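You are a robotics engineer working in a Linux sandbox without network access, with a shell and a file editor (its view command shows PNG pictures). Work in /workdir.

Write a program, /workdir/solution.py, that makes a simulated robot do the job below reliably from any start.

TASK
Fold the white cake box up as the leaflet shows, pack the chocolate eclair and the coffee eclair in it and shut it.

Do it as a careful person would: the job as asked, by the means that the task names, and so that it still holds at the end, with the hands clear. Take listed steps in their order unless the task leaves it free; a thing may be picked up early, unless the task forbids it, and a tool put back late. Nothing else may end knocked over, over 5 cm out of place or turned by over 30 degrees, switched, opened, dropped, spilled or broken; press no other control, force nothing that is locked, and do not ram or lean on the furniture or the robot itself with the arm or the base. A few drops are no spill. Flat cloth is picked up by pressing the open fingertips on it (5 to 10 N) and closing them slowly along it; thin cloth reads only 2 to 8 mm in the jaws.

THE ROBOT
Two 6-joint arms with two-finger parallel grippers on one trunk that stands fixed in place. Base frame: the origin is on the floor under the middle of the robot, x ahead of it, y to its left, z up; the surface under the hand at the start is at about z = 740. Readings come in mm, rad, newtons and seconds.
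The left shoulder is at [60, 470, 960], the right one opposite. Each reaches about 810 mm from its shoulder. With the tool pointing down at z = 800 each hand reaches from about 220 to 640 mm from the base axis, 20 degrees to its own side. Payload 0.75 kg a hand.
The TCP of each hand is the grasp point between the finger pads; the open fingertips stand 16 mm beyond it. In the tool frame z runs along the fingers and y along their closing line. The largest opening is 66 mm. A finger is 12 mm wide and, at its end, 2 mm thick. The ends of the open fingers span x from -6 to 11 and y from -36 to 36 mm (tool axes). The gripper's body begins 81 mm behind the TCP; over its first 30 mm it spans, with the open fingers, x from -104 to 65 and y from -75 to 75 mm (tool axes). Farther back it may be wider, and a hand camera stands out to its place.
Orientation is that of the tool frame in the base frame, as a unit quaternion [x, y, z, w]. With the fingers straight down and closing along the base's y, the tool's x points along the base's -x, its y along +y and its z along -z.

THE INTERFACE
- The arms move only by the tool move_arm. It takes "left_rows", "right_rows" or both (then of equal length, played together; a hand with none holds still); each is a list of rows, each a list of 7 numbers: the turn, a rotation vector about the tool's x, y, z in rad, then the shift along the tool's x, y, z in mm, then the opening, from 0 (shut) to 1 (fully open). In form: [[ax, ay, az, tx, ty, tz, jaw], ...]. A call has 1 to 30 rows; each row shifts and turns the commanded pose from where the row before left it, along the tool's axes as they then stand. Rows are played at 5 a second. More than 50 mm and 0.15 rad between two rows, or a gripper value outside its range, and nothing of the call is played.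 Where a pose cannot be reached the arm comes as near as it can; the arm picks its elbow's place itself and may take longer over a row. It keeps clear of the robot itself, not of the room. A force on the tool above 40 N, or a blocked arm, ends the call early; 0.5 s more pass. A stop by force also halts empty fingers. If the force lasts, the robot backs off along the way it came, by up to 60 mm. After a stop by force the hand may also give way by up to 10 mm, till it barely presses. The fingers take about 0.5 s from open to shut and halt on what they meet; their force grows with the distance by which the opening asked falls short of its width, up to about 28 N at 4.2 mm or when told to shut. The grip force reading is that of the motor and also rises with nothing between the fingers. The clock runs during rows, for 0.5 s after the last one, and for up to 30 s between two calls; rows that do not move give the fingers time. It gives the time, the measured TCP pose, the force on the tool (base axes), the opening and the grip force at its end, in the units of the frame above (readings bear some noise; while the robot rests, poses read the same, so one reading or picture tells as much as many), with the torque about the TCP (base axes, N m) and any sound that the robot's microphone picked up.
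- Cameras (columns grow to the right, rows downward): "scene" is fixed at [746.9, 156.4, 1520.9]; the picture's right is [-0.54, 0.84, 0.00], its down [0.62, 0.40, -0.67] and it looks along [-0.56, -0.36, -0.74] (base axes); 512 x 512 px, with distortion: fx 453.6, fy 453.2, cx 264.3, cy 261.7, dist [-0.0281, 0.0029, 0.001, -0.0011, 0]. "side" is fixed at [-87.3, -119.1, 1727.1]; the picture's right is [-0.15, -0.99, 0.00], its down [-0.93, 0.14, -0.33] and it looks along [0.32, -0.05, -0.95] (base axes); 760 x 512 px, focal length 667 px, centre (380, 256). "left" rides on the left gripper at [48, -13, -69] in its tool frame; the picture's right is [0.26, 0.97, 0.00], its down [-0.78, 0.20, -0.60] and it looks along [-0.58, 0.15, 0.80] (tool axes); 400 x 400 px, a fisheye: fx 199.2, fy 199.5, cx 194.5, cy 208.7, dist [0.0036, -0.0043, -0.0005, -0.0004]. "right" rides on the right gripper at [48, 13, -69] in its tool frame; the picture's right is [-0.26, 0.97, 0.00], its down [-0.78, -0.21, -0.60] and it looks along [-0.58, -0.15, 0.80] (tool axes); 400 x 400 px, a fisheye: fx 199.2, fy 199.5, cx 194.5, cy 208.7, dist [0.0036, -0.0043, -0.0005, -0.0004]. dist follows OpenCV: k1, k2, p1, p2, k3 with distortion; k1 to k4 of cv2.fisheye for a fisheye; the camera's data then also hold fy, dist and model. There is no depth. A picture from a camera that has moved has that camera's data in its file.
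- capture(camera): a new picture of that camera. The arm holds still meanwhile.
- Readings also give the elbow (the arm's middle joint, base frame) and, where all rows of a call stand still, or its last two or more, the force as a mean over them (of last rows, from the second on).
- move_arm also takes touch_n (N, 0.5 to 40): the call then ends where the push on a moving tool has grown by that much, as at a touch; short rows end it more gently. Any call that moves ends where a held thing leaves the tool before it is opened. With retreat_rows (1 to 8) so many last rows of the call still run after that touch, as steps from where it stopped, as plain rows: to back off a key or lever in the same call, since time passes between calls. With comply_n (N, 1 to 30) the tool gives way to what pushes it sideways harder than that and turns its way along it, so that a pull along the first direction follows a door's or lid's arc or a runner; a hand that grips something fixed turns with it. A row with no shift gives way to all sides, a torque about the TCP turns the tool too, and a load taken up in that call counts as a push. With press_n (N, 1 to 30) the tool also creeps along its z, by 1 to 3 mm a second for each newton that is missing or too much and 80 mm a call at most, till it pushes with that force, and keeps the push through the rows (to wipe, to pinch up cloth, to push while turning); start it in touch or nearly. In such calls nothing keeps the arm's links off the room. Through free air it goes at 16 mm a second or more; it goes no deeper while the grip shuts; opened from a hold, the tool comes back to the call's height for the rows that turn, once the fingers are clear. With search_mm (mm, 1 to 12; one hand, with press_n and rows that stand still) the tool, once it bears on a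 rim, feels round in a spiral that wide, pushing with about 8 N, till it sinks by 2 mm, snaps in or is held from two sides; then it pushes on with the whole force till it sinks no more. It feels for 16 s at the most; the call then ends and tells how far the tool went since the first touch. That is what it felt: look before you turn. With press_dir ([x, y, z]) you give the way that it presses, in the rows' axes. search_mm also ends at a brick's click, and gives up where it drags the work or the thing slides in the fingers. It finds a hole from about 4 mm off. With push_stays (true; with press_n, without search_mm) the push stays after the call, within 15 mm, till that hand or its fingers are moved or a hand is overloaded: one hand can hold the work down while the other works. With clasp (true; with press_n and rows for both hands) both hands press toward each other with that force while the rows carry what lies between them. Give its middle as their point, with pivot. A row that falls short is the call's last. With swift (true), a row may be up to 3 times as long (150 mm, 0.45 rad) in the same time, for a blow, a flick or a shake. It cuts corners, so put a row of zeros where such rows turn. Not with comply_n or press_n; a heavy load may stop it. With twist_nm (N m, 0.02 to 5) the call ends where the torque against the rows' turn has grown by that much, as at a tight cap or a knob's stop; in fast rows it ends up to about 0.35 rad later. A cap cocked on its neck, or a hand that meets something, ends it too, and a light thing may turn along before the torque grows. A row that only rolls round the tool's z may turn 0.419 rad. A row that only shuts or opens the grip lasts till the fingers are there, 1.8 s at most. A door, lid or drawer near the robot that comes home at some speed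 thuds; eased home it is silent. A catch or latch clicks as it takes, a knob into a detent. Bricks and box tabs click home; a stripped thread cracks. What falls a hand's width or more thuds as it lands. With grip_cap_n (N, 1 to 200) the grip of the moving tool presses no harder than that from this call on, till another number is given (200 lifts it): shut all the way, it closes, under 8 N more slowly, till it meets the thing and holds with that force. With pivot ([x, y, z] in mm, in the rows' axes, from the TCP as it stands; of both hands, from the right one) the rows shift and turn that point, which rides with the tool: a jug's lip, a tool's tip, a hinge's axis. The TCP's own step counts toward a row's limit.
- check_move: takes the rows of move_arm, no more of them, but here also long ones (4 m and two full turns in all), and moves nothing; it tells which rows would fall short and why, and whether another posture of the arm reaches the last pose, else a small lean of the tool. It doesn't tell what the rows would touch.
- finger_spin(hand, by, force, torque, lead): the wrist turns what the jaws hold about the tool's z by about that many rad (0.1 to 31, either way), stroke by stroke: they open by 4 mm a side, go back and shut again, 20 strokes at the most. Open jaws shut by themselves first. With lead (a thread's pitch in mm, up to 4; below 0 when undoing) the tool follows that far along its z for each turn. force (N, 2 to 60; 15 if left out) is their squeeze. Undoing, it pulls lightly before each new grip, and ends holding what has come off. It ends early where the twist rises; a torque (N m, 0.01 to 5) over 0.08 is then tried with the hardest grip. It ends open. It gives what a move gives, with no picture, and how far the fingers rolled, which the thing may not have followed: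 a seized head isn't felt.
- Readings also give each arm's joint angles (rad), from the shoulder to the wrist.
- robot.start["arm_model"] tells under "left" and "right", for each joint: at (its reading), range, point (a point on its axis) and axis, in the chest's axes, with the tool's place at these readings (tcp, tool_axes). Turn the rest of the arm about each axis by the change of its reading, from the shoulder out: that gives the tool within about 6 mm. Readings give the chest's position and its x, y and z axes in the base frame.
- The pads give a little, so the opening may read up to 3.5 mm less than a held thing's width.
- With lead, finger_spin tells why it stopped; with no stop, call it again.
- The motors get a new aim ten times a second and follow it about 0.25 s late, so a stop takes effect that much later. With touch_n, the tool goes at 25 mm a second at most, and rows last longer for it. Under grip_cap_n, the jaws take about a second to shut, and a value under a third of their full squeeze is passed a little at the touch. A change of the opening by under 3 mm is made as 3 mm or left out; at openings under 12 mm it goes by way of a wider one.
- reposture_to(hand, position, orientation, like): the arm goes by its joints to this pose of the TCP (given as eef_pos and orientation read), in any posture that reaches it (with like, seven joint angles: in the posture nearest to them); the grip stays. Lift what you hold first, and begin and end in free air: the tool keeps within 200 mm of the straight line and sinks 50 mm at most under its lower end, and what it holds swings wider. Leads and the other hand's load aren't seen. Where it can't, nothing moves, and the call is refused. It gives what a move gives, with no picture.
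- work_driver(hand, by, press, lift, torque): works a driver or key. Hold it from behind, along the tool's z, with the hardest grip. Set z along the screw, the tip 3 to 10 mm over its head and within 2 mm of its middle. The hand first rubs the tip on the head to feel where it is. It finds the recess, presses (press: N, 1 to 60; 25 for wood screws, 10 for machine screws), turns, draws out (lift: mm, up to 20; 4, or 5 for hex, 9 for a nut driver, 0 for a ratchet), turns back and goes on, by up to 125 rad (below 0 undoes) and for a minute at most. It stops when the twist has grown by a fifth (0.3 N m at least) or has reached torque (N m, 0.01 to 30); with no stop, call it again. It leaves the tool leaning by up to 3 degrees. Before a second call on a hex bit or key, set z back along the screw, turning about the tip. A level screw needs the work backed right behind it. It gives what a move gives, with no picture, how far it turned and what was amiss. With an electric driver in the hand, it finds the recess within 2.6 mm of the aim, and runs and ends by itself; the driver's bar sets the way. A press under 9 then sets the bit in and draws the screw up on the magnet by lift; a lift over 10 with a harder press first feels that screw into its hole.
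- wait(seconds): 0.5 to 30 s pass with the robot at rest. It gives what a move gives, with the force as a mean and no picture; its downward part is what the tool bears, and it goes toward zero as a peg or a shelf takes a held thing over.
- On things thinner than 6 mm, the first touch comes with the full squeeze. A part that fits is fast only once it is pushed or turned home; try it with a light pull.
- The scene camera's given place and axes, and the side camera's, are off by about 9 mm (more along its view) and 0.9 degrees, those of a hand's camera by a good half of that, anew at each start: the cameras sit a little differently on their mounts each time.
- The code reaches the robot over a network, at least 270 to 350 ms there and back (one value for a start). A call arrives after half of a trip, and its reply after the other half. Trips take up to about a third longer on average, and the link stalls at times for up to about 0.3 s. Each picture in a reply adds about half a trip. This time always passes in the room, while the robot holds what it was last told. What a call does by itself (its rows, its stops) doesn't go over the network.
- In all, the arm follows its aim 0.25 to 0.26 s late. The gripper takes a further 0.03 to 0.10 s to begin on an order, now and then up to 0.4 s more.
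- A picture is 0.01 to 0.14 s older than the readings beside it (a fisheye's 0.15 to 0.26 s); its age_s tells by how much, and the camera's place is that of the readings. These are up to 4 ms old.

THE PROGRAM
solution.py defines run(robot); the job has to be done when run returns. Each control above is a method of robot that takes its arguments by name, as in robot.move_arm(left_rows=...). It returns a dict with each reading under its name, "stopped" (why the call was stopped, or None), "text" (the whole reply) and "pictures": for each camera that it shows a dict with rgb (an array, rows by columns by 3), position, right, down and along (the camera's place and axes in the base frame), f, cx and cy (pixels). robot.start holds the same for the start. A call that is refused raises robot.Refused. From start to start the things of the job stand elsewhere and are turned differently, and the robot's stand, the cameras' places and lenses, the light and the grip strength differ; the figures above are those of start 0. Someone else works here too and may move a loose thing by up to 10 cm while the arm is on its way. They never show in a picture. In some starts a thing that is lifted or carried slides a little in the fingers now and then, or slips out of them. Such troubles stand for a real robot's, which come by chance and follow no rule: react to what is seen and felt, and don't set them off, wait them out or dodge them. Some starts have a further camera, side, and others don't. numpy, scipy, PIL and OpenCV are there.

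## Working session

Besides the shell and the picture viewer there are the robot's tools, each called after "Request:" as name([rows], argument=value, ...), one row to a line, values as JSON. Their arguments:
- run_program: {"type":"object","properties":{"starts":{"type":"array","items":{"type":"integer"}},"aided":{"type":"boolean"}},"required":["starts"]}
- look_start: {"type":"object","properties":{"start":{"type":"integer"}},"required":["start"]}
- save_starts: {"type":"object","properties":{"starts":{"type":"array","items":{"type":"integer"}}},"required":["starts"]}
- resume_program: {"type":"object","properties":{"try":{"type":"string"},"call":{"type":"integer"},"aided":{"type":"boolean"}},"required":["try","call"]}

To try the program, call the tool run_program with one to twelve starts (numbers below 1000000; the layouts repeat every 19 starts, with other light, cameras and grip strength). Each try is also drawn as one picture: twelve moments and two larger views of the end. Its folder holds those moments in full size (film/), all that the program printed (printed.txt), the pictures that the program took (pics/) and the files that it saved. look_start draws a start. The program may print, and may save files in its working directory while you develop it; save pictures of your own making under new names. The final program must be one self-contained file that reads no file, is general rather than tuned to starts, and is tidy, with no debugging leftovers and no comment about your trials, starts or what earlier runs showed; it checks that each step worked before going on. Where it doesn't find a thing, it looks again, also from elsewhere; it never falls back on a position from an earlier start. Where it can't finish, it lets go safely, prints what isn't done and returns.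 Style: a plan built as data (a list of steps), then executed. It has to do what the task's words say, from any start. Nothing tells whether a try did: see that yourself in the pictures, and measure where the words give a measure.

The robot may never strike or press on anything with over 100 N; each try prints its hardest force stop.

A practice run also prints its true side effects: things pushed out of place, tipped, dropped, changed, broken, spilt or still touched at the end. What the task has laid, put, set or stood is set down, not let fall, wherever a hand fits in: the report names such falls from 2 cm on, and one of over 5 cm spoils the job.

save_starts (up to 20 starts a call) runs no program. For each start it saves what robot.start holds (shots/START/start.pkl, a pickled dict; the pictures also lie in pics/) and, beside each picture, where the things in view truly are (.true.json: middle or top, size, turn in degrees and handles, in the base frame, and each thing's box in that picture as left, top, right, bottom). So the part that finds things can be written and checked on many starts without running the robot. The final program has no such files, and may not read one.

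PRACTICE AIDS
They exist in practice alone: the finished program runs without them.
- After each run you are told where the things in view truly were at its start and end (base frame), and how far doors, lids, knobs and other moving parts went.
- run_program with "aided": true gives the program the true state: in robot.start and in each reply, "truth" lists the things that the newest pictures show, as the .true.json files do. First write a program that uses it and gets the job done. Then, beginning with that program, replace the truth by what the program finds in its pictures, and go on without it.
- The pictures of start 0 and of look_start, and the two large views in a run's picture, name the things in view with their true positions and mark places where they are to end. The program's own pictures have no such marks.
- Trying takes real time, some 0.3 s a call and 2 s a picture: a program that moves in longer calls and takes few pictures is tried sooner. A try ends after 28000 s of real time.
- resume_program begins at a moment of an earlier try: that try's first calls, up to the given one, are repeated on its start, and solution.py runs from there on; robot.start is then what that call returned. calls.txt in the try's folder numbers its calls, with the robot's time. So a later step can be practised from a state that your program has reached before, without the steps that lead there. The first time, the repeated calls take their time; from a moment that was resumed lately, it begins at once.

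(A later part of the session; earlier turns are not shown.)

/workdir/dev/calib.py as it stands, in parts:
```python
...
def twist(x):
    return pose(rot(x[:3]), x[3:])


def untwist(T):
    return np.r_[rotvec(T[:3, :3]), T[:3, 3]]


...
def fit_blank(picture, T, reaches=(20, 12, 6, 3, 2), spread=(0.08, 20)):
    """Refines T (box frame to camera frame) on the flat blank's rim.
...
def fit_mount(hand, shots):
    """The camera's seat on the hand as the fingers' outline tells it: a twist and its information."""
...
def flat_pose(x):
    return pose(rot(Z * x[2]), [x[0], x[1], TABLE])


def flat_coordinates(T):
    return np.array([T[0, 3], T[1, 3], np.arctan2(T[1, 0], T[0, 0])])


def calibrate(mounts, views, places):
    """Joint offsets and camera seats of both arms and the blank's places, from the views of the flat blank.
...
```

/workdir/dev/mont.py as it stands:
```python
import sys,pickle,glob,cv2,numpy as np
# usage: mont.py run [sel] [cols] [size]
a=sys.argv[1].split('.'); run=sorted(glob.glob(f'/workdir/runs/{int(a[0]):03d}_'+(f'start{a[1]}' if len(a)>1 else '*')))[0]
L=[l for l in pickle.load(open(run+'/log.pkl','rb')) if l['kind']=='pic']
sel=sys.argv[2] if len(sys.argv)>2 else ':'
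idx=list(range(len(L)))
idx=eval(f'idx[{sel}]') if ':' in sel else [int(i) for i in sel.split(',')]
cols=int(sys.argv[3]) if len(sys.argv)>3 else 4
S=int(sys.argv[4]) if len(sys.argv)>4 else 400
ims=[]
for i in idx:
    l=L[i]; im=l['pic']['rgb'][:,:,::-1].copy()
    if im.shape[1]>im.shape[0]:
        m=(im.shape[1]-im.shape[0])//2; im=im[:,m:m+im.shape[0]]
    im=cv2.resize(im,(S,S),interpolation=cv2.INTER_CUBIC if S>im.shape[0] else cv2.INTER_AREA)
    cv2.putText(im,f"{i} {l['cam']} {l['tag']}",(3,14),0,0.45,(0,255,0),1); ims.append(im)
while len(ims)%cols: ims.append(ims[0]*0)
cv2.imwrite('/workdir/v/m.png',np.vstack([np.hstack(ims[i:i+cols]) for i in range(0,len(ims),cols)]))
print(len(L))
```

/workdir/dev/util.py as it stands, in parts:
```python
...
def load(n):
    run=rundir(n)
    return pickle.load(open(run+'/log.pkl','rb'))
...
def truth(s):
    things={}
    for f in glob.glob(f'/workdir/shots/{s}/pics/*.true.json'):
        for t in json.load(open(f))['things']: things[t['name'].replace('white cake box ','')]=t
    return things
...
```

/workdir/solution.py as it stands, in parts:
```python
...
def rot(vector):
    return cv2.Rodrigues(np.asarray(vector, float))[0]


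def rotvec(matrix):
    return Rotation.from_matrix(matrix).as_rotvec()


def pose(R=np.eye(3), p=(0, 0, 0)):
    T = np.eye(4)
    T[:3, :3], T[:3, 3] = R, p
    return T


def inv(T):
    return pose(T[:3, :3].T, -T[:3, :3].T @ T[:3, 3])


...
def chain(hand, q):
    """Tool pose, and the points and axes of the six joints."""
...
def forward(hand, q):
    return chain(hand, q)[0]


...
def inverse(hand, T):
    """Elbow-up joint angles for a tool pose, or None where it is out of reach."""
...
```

```bash
cd /workdir; cat > dev/rig.py <<'E'


HANDS = ("left", "right")
SPAN = 66.0
DOWN = np.diag([-1.0, 1.0, -1.0])


class GiveUp(Exception):
    pass


def down(yaw=0.0, lean=(0.0, 0.0)):
    """Fingers down, turned by yaw about the vertical, then swung by so many degrees to point toward lean."""
    return rot(np.cross(np.radians([lean[0], lean[1], 0.0]), Z)) @ rot(Z * np.radians(yaw)) @ DOWN


def between(A, B, t):
    return pose(A[:3, :3] @ rot(rotvec(A[:3, :3].T @ B[:3, :3]) * t), A[:3, 3] + (B[:3, 3] - A[:3, 3]) * t)


def apart(A, B):
    return np.linalg.norm(B[:3, 3] - A[:3, 3]), np.linalg.norm(rotvec(A[:3, :3].T @ B[:3, :3]))


def shifted(T, by):
    return pose(T[:3, :3], T[:3, 3] + by)


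class Arm:
    """One arm: its calibration, and the commands that bring the true fingertips to a pose."""

    def __init__(self, name):
        self.name = name
        self.offsets, self.mount = np.zeros(6), MOUNT[name]
        self.q = self.command = self.aim = None
        self.gap = self.width = SPAN
        self.way, self.trim = np.zeros(6), np.zeros(6)

    def tip(self):
        return forward(self.name, self.q + self.offsets) @ TIP

    def camera(self):
        return forward(self.name, self.q + self.offsets) @ self.mount

    def joints_for(self, T):
        q = inverse(self.name, T @ inv(TIP))
        return None if q is None else q - self.offsets

    def slack(self, q):
        """By how much each joint sags under the arm's weight, and by how much friction holds it back."""
        T, points, axes = chain(self.name, q)
        hand = T[:3, 3] - 100 * T[:3, 2]
        lever = lambda p, j: axes[j] @ np.cross(Z, p - points[j]) / 1000
        shoulder = 0.6 * lever(points[2], 1) + 0.8 * lever(points[3], 1) + lever(hand, 1)
        elbow = 0.8 * lever(points[3], 2) + lever(hand, 2)
        sag = [0, -1.32 * shoulder, -0.4 * elbow, -6 * lever(hand, 3), -3 * lever(hand, 4), 0]
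        return np.radians(sag), np.radians([0.1, 0.08 + 0.68 * shoulder, 0.3, 0.1, 0.11, 0.1])

    def row(self, T, gap):
        q, before = self.joints_for(T), self.joints_for(self.aim)
        if q is None:
            raise GiveUp(f"the {self.name} hand cannot reach {T[:3, 3].round()}")
        if before is not None:
            self.way = np.clip(self.way + (q - before) / np.radians(0.12), -1, 1)
        sag, friction = self.slack(q)
        command = forward(self.name, q + sag + friction * self.way + self.trim)
        step = untwist(inv(self.command) @ command)
        self.command, self.aim, self.gap = command, T, gap
        return [float(x) for x in (*step, np.clip(gap / SPAN, 0, 1))]

    def course(self, stops, step, turn):
        """Evenly spaced poses and openings through the stops, each a pose or a pose with an opening."""
        A, gap, out = self.aim, self.gap, []
        for stop in stops:
            B, to = stop if isinstance(stop, tuple) else (stop, gap)
            distance, angle = apart(A, B)
            count = int(np.ceil(max(distance / step, angle / turn, abs(to - gap) / 22, 1) - 1e-6))
            out += [(between(A, B, k / count), gap + (to - gap) * k / count) for k in range(1, count + 1)]
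            A, gap = B, to
        return out


class Rig:
    """The robot, moved by the poses of its fingertips."""

    def __init__(self, robot):
        self.robot = robot
        self.arms = {name: Arm(name) for name in HANDS}
        self.reading = {}
        self.note(robot.start)

    def note(self, reply):
        self.reading = {**self.reading, **reply}
        for name, arm in self.arms.items():
            if f"{name}_joint angles" in reply:
                arm.q = np.delete(np.array(reply[f"{name}_joint angles"], float), 2)
                arm.width = reply[f"{name}_grip_width"]
        return reply

    def call(self, control, **arguments):
        return self.note(getattr(self.robot, control)(**arguments))

    def look(self, camera):
        return self.call("capture", camera=camera)["pictures"][camera]

    def anchor(self, hand, rise=0.0):
        """Gives the arm an absolute command near where it is, so that the commanded pose is known."""
        arm = self.arms[hand]
        T = shifted(forward(hand, arm.q + arm.slack(arm.q)[0]), Z * rise)
        self.call("reposture_to", hand=hand, position=T[:3, 3].tolist(),
                  orientation=Rotation.from_matrix(T[:3, :3]).as_quat().tolist())
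        arm.command, arm.aim, arm.way, arm.trim = T, arm.tip(), np.zeros(6), np.zeros(6)

    def play(self, courses, rest=1, **options):
        """Plays lists of (pose, opening), one row each, for one hand or both. False if it was stopped."""
        count = max(len(c) for c in courses.values()) + rest
        for first in range(0, count, 30):
            rows = {f"{hand}_rows": [self.arms[hand].row(*c[min(k, len(c) - 1)])
                                     for k in range(first, min(count, first + 30))] for hand, c in courses.items()}
            reply = self.call("move_arm", **rows, **options)
            if reply["stopped"]:
                print("stopped:", reply["stopped"])
                for hand in courses:
                    arm = self.arms[hand]
                    arm.command, arm.aim = forward(hand, arm.q + arm.slack(arm.q)[0]), arm.tip()
                    arm.way, arm.trim = np.zeros(6), np.zeros(6)
                return False
        return True

    def go(self, hand, *stops, step=28.0, turn=0.09, rest=1, **options):
        return self.play({hand: self.arms[hand].course(stops, step, turn)}, rest, **options)

    def go_both(self, left, right, step=28.0, turn=0.09, rest=1, **options):
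        return self.play({"left": self.arms["left"].course(left, step, turn),
                          "right": self.arms["right"].course(right, step, turn)}, rest, **options)

    def error(self, hand):
        arm = self.arms[hand]
        return arm.tip()[:3, 3] - arm.aim[:3, 3]

    def settle(self, hand, tolerance=1.5, tries=2):
        """In free air: trims the command till the fingertips are where they were sent."""
        arm = self.arms[hand]
        for _ in range(tries):
            if np.linalg.norm(self.error(hand)) < tolerance:
                break
            arm.trim = np.clip(arm.trim + 0.8 * (arm.joints_for(arm.aim) - arm.q), -0.02, 0.02)
            self.go(hand, arm.aim)
E
cat > dev/dbg.py <<'E'

import pickle, base64, copy
np.set_printoptions(suppress=True, precision=1, linewidth=220)
LOG = []
SHORT = {'left side':'far side','right side':'near side','left front ear':'far front ear','right front ear':'near front ear','left back ear':'far back ear','right back ear':'near back ear','left lid wing':'far wing','right lid wing':'near wing','front wall':'front','wall top':'top','inner wall':'inner','back wall':'back','lid flap':'flap','white cake box':'box'}
class Dev(Rig):
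    def __init__(s, robot):
        s.truth = {}; s.n = 0; s.tag = ''; s.mem = {}
        super().__init__(robot)
        if STATE:
            st = pickle.loads(base64.b64decode(STATE))
            for h in HANDS: s.arms[h].__dict__.update(st['arms'][h])
            s.truth = {**st['truth'], **s.truth}; s.n = st['n']; s.mem = st['mem']
    def note(s, r):
        for t in r.get('truth') or []:
            n = t['name'].replace('white cake box ', ''); s.truth[SHORT.get(n, n)] = dict(t, n=s.n)
        return super().note(r)
    def call(s, control, **kw):
        s.n += 1
        r = super().call(control, **kw)
        e = dict(kind='pic' if control == 'capture' else 'move', n=s.n, tag=s.tag, r={k: v for k, v in s.reading.items() if k not in ('pictures', 'truth', 'text')}, truth=dict(s.truth),
                 arms={h: copy.deepcopy(a.__dict__) for h, a in s.arms.items()}, mem=copy.deepcopy(s.mem))
        if control == 'capture': e.update(cam=kw['camera'], pic=r['pictures'][kw['camera']])
        elif 'sound' in r.get('text','') or 'click' in r.get('text',''): print('   SOUND', [l for l in r['text'].split('\n') if 'sound' in l or 'click' in l])
        LOG.append(e)
        return r
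    def pic(s, cam, tag=''):
        s.tag = tag; return s.look(cam)
    def mark(s, name):
        s.call('wait', seconds=0.5); print(f'MARK {name} call {s.n}')
    def tbox(s):
        b = s.truth['box']; return flat_pose([b['centre'][0], b['centre'][1], np.radians(b['yaw'] + 180)])
    def tang(s):
        return {n: t['now'] for n, t in s.truth.items() if 'now' in t}
    def say(s, tag, *hands):
        B = s.mem.get('B', s.tbox()); b = s.truth['box']
        out = f'[{s.n}] {tag}: '
        for h in hands:
            a = s.arms[h]; out += f"{h[0]} tip {(inv(B) @ a.tip())[:3, 3]} err {B[:3,:3].T @ s.error(h)} w {a.width} g {s.reading[h + '_finger_force']} F {B[:3,:3].T @ s.reading[h + '_wrist_force']} "
        print(out + '| ' + ' '.join(f"{n}={t['now']:.0f}{'' if t['n'] == s.n else '?'}" for n, t in sorted(s.truth.items()) if 'now' in t and abs(t['now']) > 0.4) + f" | box {b['centre']} {b['yaw']} t{b['tilt']}")

def run(robot):
    try:
        main(Dev(robot))
    finally:
        pickle.dump(LOG, open('log.pkl', 'wb'))
E
cat > dev/mk.py <<'E'
# usage: mk.py exp.py [run call]
import sys,pickle,glob,base64,os
D='/workdir/dev/'
parts=[p for p in 'kin cam model calib rig see'.split() if os.path.exists(D+p+'.py')]
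src=''.join(open(D+p+'.py').read() for p in parts)
state=''
if len(sys.argv)>2:
    a=sys.argv[2].split('.'); run=sorted(glob.glob(f'/workdir/runs/{int(a[0]):03d}_'+(f'start{a[1]}' if len(a)>1 else '*')))[0]
    e=[l for l in pickle.load(open(run+'/log.pkl','rb')) if l['n']==int(sys.argv[3])][0]
    state=base64.b64encode(pickle.dumps({k:e[k] for k in('arms','truth','n','mem')})).decode(); print(run)
open('/workdir/solution.py','w').write(src+f'\nSTATE={state!r}\n'+open(D+'dbg.py').read()+''.join(open(D+f).read() for f in sys.argv[1].split(',')))
E
cat > dev/prep.py <<'E'

PARK = {'left': pose(down(), [300, 330, 980]), 'right': pose(down(), [300, -380, 980])}
def prep(g, hands=HANDS):
    for h in HANDS: g.anchor(h)
    g.go_both([PARK['left']], [PARK['right']])
    B = g.tbox(); mounts = {}; views = []
    for h, sg in (('right', -1), ('left', 1)):
        if h not in hands: continue
        shots = []
        for u, v, z, yaw, lean in [(30,-30 if sg<0 else 60,170,0,(-25,-10*sg)),(0,20*sg,120,-50*sg,(-10,-10*sg)),(0,40*sg,120,40*sg,(-15,-10*sg)),(-10,0,100,-90*sg,(0,-25*sg)),(-40,90*sg,80,0,(10,0))]:
            T = B @ pose(down(yaw, lean), [u, v, z])
            if g.arms[h].joints_for(T) is None: print('skip', h, u, v, z); continue
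            g.go(h, T, rest=3); shots.append((g.pic(h, 'cal'), g.arms[h].q))
        g.go(h, PARK[h])
        mounts[h] = fit_mount(h, [(p, SPAN) for p, q in shots])
        for p, q in shots:
            T, H, n = fit_blank(p, inv(forward(h, q) @ MOUNT[h] @ twist(mounts[h][0])) @ B)
            if n > 90: views.append((h, q, T, H, 0))
            else: print('poor view', h, n)
    arms, places = calibrate(mounts, views, [B])
    for h in arms:
        a = g.arms[h]; a.offsets, a.mount = arms[h]; a.aim = a.tip(); print(h, np.degrees(a.offsets))
    g.mem['B'] = places[0]; g.mem['dB'] = places[0] @ inv(B)
    print('box', flat_coordinates(places[0]) - flat_coordinates(B))
    g.mark('prep')
E
cat > dev/e5.py <<'E'
def main(g):
    prep(g)
E
python3 dev/mk.py prep.py,e5.py
```

```text
(no output)
```

Request:
run_program(starts=[13], aided=true)

```text
start 13: the program ran to its end; ended at 53 s after 20 calls; force stops 0; side effects: none; picture: runs/007_start13/film.png
truly, at the start (base frame, mm): white cake box middle [326.0, -93.0, 741.0], turned 166.0 degrees; chocolate eclair middle [421.0, 221.0, 756.0], turned -158.0 degrees; white cake box inside top [326.0, -95.0, 743.0], turned 166.0 degrees; coffee eclair middle [351.0, 193.0, 756.0], turned -158.0 degrees; white cake box back wall middle [299.0, -201.0, 741.0], turned to -0.0 degrees (shut 90.0, open 0.0); white cake box left side middle [429.0, -119.0, 741.0], turned to 0.0 degrees (shut 90.0, open 0.0); white cake box right side middle [223.0, -67.0, 741.0], turned to 0.0 degrees (shut 90.0, open 0.0); white cake box front wall middle [353.0, 15.0, 741.0], turned to -0.0 degrees (shut 90.0, open 0.0); white cake box left back ear middle [402.0, -226.0, 741.0], turned to 0.0 degrees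 (shut 90.0, open 0.0); white cake box right back ear middle [197.0, -175.0, 741.0], turned to 0.0 degrees (shut 90.0, open 0.0); white cake box wall top middle [360.0, 42.0, 741.0], turned to -0.0 degrees (shut 90.0, open 0.0); white cake box left front ear middle [456.0, -10.0, 741.0], turned to -0.0 degrees (shut 90.0, open 0.0); small baking tray middle [386.0, 207.0, 745.0], turned -158.0 degrees; white cake box right front ear middle [251.0, 42.0, 741.0], turned to -0.0 degrees (shut 90.0, open 0.0); white cake box inner wall middle [367.0, 69.0, 741.0], turned to 0.0 degrees (shut 90.0, open 0.0); white cake box lid middle [274.0, -304.0, 741.0], turned to 0.0 degrees (shut 90.0, open 0.0)
truly, at the end (base frame, mm): white cake box middle [326.0, -93.0, 741.0], turned 166.0 degrees; chocolate eclair middle [421.0, 221.0, 756.0], turned -158.0 degrees; white cake box inside top [326.0, -95.0, 743.0], turned 166.0 degrees; coffee eclair middle [351.0, 193.0, 756.0], turned -158.0 degrees; white cake box lid flap middle [249.0, -402.0, 741.0], turned to 0.0 degrees (shut 90.0, open 0.0); white cake box lid middle [274.0, -304.0, 741.0], turned to 0.0 degrees (shut 90.0, open 0.0); white cake box left lid wing middle [366.0, -330.0, 741.0], turned to 0.0 degrees (shut 90.0, open 0.0); small baking tray middle [386.0, 207.0, 745.0], turned -158.0 degrees; white cake box right lid wing middle [180.0, -284.0, 741.0], turned to 0.0 degrees (shut 90.0, open 0.0); white cake box back wall middle [299.0, -201.0, 741.0], turned to -0.0 degrees (shut 90.0, open 0.0); white cake box left back ear middle [402.0, -226.0, 741.0], turned to 0.0 degrees (shut 90.0, open 0.0); white cake box right back ear middle [197.0, -175.0, 741.0], turned to 0.0 degrees (shut 90.0, open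 0.0); white cake box inner wall middle [367.0, 69.0, 741.0], turned to 0.0 degrees (shut 90.0, open 0.0); white cake box right front ear middle [251.0, 42.0, 741.0], turned to -0.0 degrees (shut 90.0, open 0.0); white cake box wall top middle [360.0, 42.0, 741.0], turned to -0.0 degrees (shut 90.0, open 0.0); white cake box left side middle [429.0, -119.0, 741.0], turned to 0.0 degrees (shut 90.0, open 0.0)
truly, parts that move: white cake box back wall turns from 90 (shut) to 0 (open) degrees: -0 at the start, -0 to -0 on the way, -0 at the end; white cake box left side turns from 90 (shut) to 0 (open) degrees: 0 at the start, 0 to 0 on the way, 0 at the end; white cake box right side turns from 90 (shut) to 0 (open) degrees: 0 at the start, 0 to 0 on the way, 0 at the end; white cake box front wall turns from 90 (shut) to 0 (open) degrees: -0 at the start, -0 to -0 on the way, -0 at the end; white cake box left back ear turns from 90 (shut) to 0 (open) degrees: 0 at the start, 0 to 0 on the way, 0 at the end; white cake box right back ear turns from 90 (shut) to 0 (open) degrees: 0 at the start, 0 to 0 on the way, 0 at the end; white cake box wall top turns from 90 (shut) to 0 (open) degrees: -0 at the start, -0 to -0 on the way, -0 at the end; white cake box left front ear turns from 90 (shut) to 0 (open) degrees: -0 at the start, -0 to -0 on the way, -0 at the end
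skip left 30 60 170
skip left 0 20 120
skip left 0 40 120
right [-2.1  0.1 -0.3  4.1  1.  -0.5]
left [-1.1 -0.7  0.7  3.9 -1.9 -1.2]
box [ 3.6  0.1 -0. ]
MARK prep call 20
```

```bash
cd /workdir; cat > dev/h.py <<'E'
def fing(B, R, p, sign, gap):
    """hand pose (and gap) that puts the inner face's tip of the finger on the tool's sign*y side at p (box frame)"""
    return (B @ pose(R, np.array(p, float) - R[:, 1] * sign * gap / 2), gap)
E
cat > dev/e6.py <<'E'
def main(g):
    B = g.mem['B']; h = 'right'
    g.go('left', B @ pose(down(-90, (0, -30)), [60, 190, 50]))
    g.pic('left'); g.pic('scene')
    # inner finger is the +y one
    f = lambda u, z, th, gap: fing(B, down(90, (th, 0)), (u, 0, z), 1, gap)
    g.go(h, f(75, 60, -2.6, 66)); g.go(h, f(75, 12, -2.6, 66), step=10); g.settle(h); g.say('above', h)
    for z in (6, 3, 0, -3, -5):
        g.go(h, f(75, z, -2.6, 66), step=3); g.say(f'z{z}', h)
    g.pic('left', 'down'); g.pic('right', 'down')
    for gap in (60, 56, 53):
        g.go(h, f(75, -5, -2.6, gap), step=2, rest=2); g.say(f'gap{gap}', h)
    for th in (2, 6, 12, 20, 30):
        g.go(h, f(75, -5, th, 53 if th < 10 else 50), turn=0.04, rest=1); g.say(f'th{th}', h)
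        if th in (12, 30): g.pic('left', f'th{th}'); g.pic('right')
    g.go(h, f(75, -5, 30, 66), rest=3); g.say('open', h)
    g.go(h, f(75, 80, 30, 66), rest=3); g.say('up', h); g.pic('left'); g.pic('scene'); g.say('')
E
python3 dev/mk.py h.py,e6.py 7 20
```

```text
/workdir/runs/007_start13
```

Request:
resume_program(try="007_start13", call=20, aided=true)

```text
start 13: the program ran to its end; ended at 96 s after 30 calls; force stops 0; side effects: none; picture: runs/008_start13/film.png
truly, at the start (base frame, mm): white cake box middle [326.0, -93.0, 741.0], turned 166.0 degrees; chocolate eclair middle [421.0, 221.0, 756.0], turned -158.0 degrees; white cake box inside top [326.0, -95.0, 743.0], turned 166.0 degrees; coffee eclair middle [351.0, 193.0, 756.0], turned -158.0 degrees; white cake box back wall middle [299.0, -201.0, 741.0], turned to -0.0 degrees (shut 90.0, open 0.0); white cake box left side middle [429.0, -119.0, 741.0], turned to 0.0 degrees (shut 90.0, open 0.0); white cake box right side middle [223.0, -67.0, 741.0], turned to 0.0 degrees (shut 90.0, open 0.0); white cake box front wall middle [353.0, 15.0, 741.0], turned to -0.0 degrees (shut 90.0, open 0.0); white cake box left back ear middle [402.0, -226.0, 741.0], turned to 0.0 degrees (shut 90.0, open 0.0); white cake box right back ear middle [197.0, -175.0, 741.0], turned to 0.0 degrees (shut 90.0, open 0.0); white cake box wall top middle [360.0, 42.0, 741.0], turned to -0.0 degrees (shut 90.0, open 0.0); white cake box left front ear middle [456.0, -10.0, 741.0], turned to -0.0 degrees (shut 90.0, open 0.0); small baking tray middle [386.0, 207.0, 745.0], turned -158.0 degrees; white cake box right front ear middle [251.0, 42.0, 741.0], turned to -0.0 degrees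 (shut 90.0, open 0.0); white cake box inner wall middle [367.0, 69.0, 741.0], turned to 0.0 degrees (shut 90.0, open 0.0); white cake box lid middle [274.0, -304.0, 741.0], turned to 0.0 degrees (shut 90.0, open 0.0)
truly, at the end (base frame, mm): white cake box middle [327.0, -91.0, 741.0], turned 166.0 degrees; chocolate eclair middle [421.0, 221.0, 756.0], turned -158.0 degrees; white cake box inside top [326.0, -93.0, 743.0], turned 166.0 degrees; coffee eclair middle [351.0, 193.0, 756.0], turned -158.0 degrees; white cake box inner wall middle [367.0, 71.0, 742.0], turned to -0.0 degrees (shut 90.0, open 0.0); white cake box wall top middle [360.0, 44.0, 742.0], turned to -0.0 degrees (shut 90.0, open 0.0); white cake box left front ear middle [457.0, -7.0, 742.0], turned to 0.0 degrees (shut 90.0, open 0.0); white cake box left side middle [430.0, -117.0, 742.0], turned to 0.1 degrees (shut 90.0, open 0.0); white cake box front wall middle [353.0, 17.0, 742.0], turned to 0.1 degrees (shut 90.0, open 0.0); small baking tray middle [386.0, 207.0, 745.0], turned -158.0 degrees; white cake box left back ear middle [403.0, -224.0, 742.0], turned to 0.1 degrees (shut 90.0, open 0.0); white cake box back wall middle [300.0, -199.0, 741.0], turned to 0.0 degrees (shut 90.0, open 0.0); white cake box right front ear middle [251.0, 44.0, 742.0], turned to 0.0 degrees (shut 90.0, open 0.0); cake box leaflet middle [626.0, -170.0, 873.0], turned -97.0 degrees; white cake box right side middle [224.0, -65.0, 741.0], turned to -0.0 degrees (shut 90.0, open 0.0); white cake box left lid wing middle [367.0, -328.0, 742.0], turned to 0.0 degrees (shut 90.0, open 0.0)
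truly, parts that move: white cake box back wall turns from 90 (shut) to 0 (open) degrees: -0 at the start, -0 to -0 on the way, 0 at the end; white cake box left side turns from 90 (shut) to 0 (open) degrees: 0 at the start, 0 to 0.1 on the way, 0.1 at the end; white cake box right side turns from 90 (shut) to 0 (open) degrees: 0 at the start, 0 to 0 on the way, -0 at the end; white cake box front wall turns from 90 (shut) to 0 (open) degrees: -0 at the start, -0 to 0.1 on the way, 0.1 at the end; white cake box left back ear turns from 90 (shut) to 0 (open) degrees: 0 at the start, 0 to 0.1 on the way, 0.1 at the end; white cake box right back ear turns from 90 (shut) to 0 (open) degrees: 0 at the start, 0 to 0 on the way, 0 at the end; white cake box wall top turns from 90 (shut) to 0 (open) degrees: -0 at the start, -0 to -0 on the way, -0 at the end; white cake box left front ear turns from 90 (shut) to 0 (open) degrees: -0 at the start, -0 to -0 on the way, 0 at the end
[27] above: r tip [107.8  -0.5   9.4] err [-0.2 -0.5 -1.1] w 65.9 g 0.0 F [ -7.6 -13.8   2.7] |  | box [326.0, -93.0, 741.0] 166.0 t0
[28] z6: r tip [108.4   0.3   4.1] err [ 0.5  0.3 -0.4] w 65.9 g 0.0 F [-2.7 -4.3  4.4] |  | box [326.0, -93.0, 741.0] 166.0 t0
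[29] z3: r tip [108.8   0.8   2. ] err [0.8 0.8 0.5] w 65.9 g 0.1 F [-2.2 -3.6  3.7] |  | box [326.0, -93.0, 741.0] 166.0 t0
[30] z0: r tip [108.9   1.    0.5] err [0.9 1.  1.9] w 65.9 g 0.1 F [-2.  -5.5  5.9] |  | box [326.0, -93.0, 741.0] 166.0 t0
[31] z-3: r tip [109.1   1.4   0.4] err [1.2 1.4 4.9] w 65.7 g 0.0 F [-5.  -8.5 10.6] |  | box [326.0, -93.0, 741.0] 166.0 t0
[32] z-5: r tip [109.1   1.4   0.4] err [1.2 1.4 6.9] w 65.4 g 0.1 F [ -8.2 -14.6  13.5] |  | box [326.0, -93.0, 741.0] 166.0 t0
[35] gap60: r tip [110.4   1.5   0.4] err [5.4 1.5 6.8] w 60.3 g 0.7 F [ 8.8 12.7 -0.8] |  | box [327.0, -93.0, 741.0] 166.0 t0
[36] gap56: r tip [109.2   2.7  -0.4] err [6.2 2.7 5.9] w 56.3 g 0.1 F [ 9.4 13.  -2. ] |  | box [328.0, -92.0, 741.0] 166.0 t0
[37] gap53: r tip [108.1   3.9   0.7] err [6.6 3.9 6.9] w 53.2 g 0.1 F [ 8.  11.  -2.6] |  | box [328.0, -92.0, 741.0] 166.0 t0
[38] th2: r tip [107.5   3.8   2.4] err [6.  3.8 6.5] w 53.2 g 0.1 F [ 8.6 13.1 -1.7] |  | box [328.0, -92.0, 741.0] 166.0 t0
[39] th6: r tip [106.8   3.4   4.8] err [5.4 3.4 7. ] w 53.2 g 0.1 F [ 7.6 13.6 -2.1] |  | box [328.0, -92.0, 741.0] 166.0 t0
[40] th12: r tip [105.3   4.1   7.4] err [5.8 4.1 7.2] w 50.0 g 0.0 F [ 6.8 12.8 -1.7] |  | box [328.0, -92.0, 741.0] 166.0 t0
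[43] th20: r tip [103.8   3.8  11.1] err [5.3 3.8 7.6] w 50.0 g 0.1 F [ 5.1 10.7 -0.8] |  | box [328.0, -92.0, 741.0] 166.0 t0
[44] th30: r tip [99.2  6.6 15.4] err [2.5 6.6 7.9] w 50.1 g 0.1 F [ 2.1  5.8 -0.3] |  | box [328.0, -91.0, 741.0] 166.0 t0
[47] open: r tip [107.1   5.6  20.8] err [3.5 5.6 9.3] w 65.9 g 0.2 F [-3.2 -7.7 -0.7] |  | box [327.0, -91.0, 741.0] 166.0 t0
[48] up: r tip [106.2   1.1  98.9] err [2.7 1.1 2.4] w 65.9 g 0.0 F [ 0.4  0.1 -7. ] |  | box [327.0, -91.0, 741.0] 166.0 t0
[50] : |  | box [327.0, -91.0, 741.0] 166.0 t0
```

```bash
cd /workdir; python3 dev/mont.py 8 2,3,4,5,6,7 3 600
```

```text
10
```

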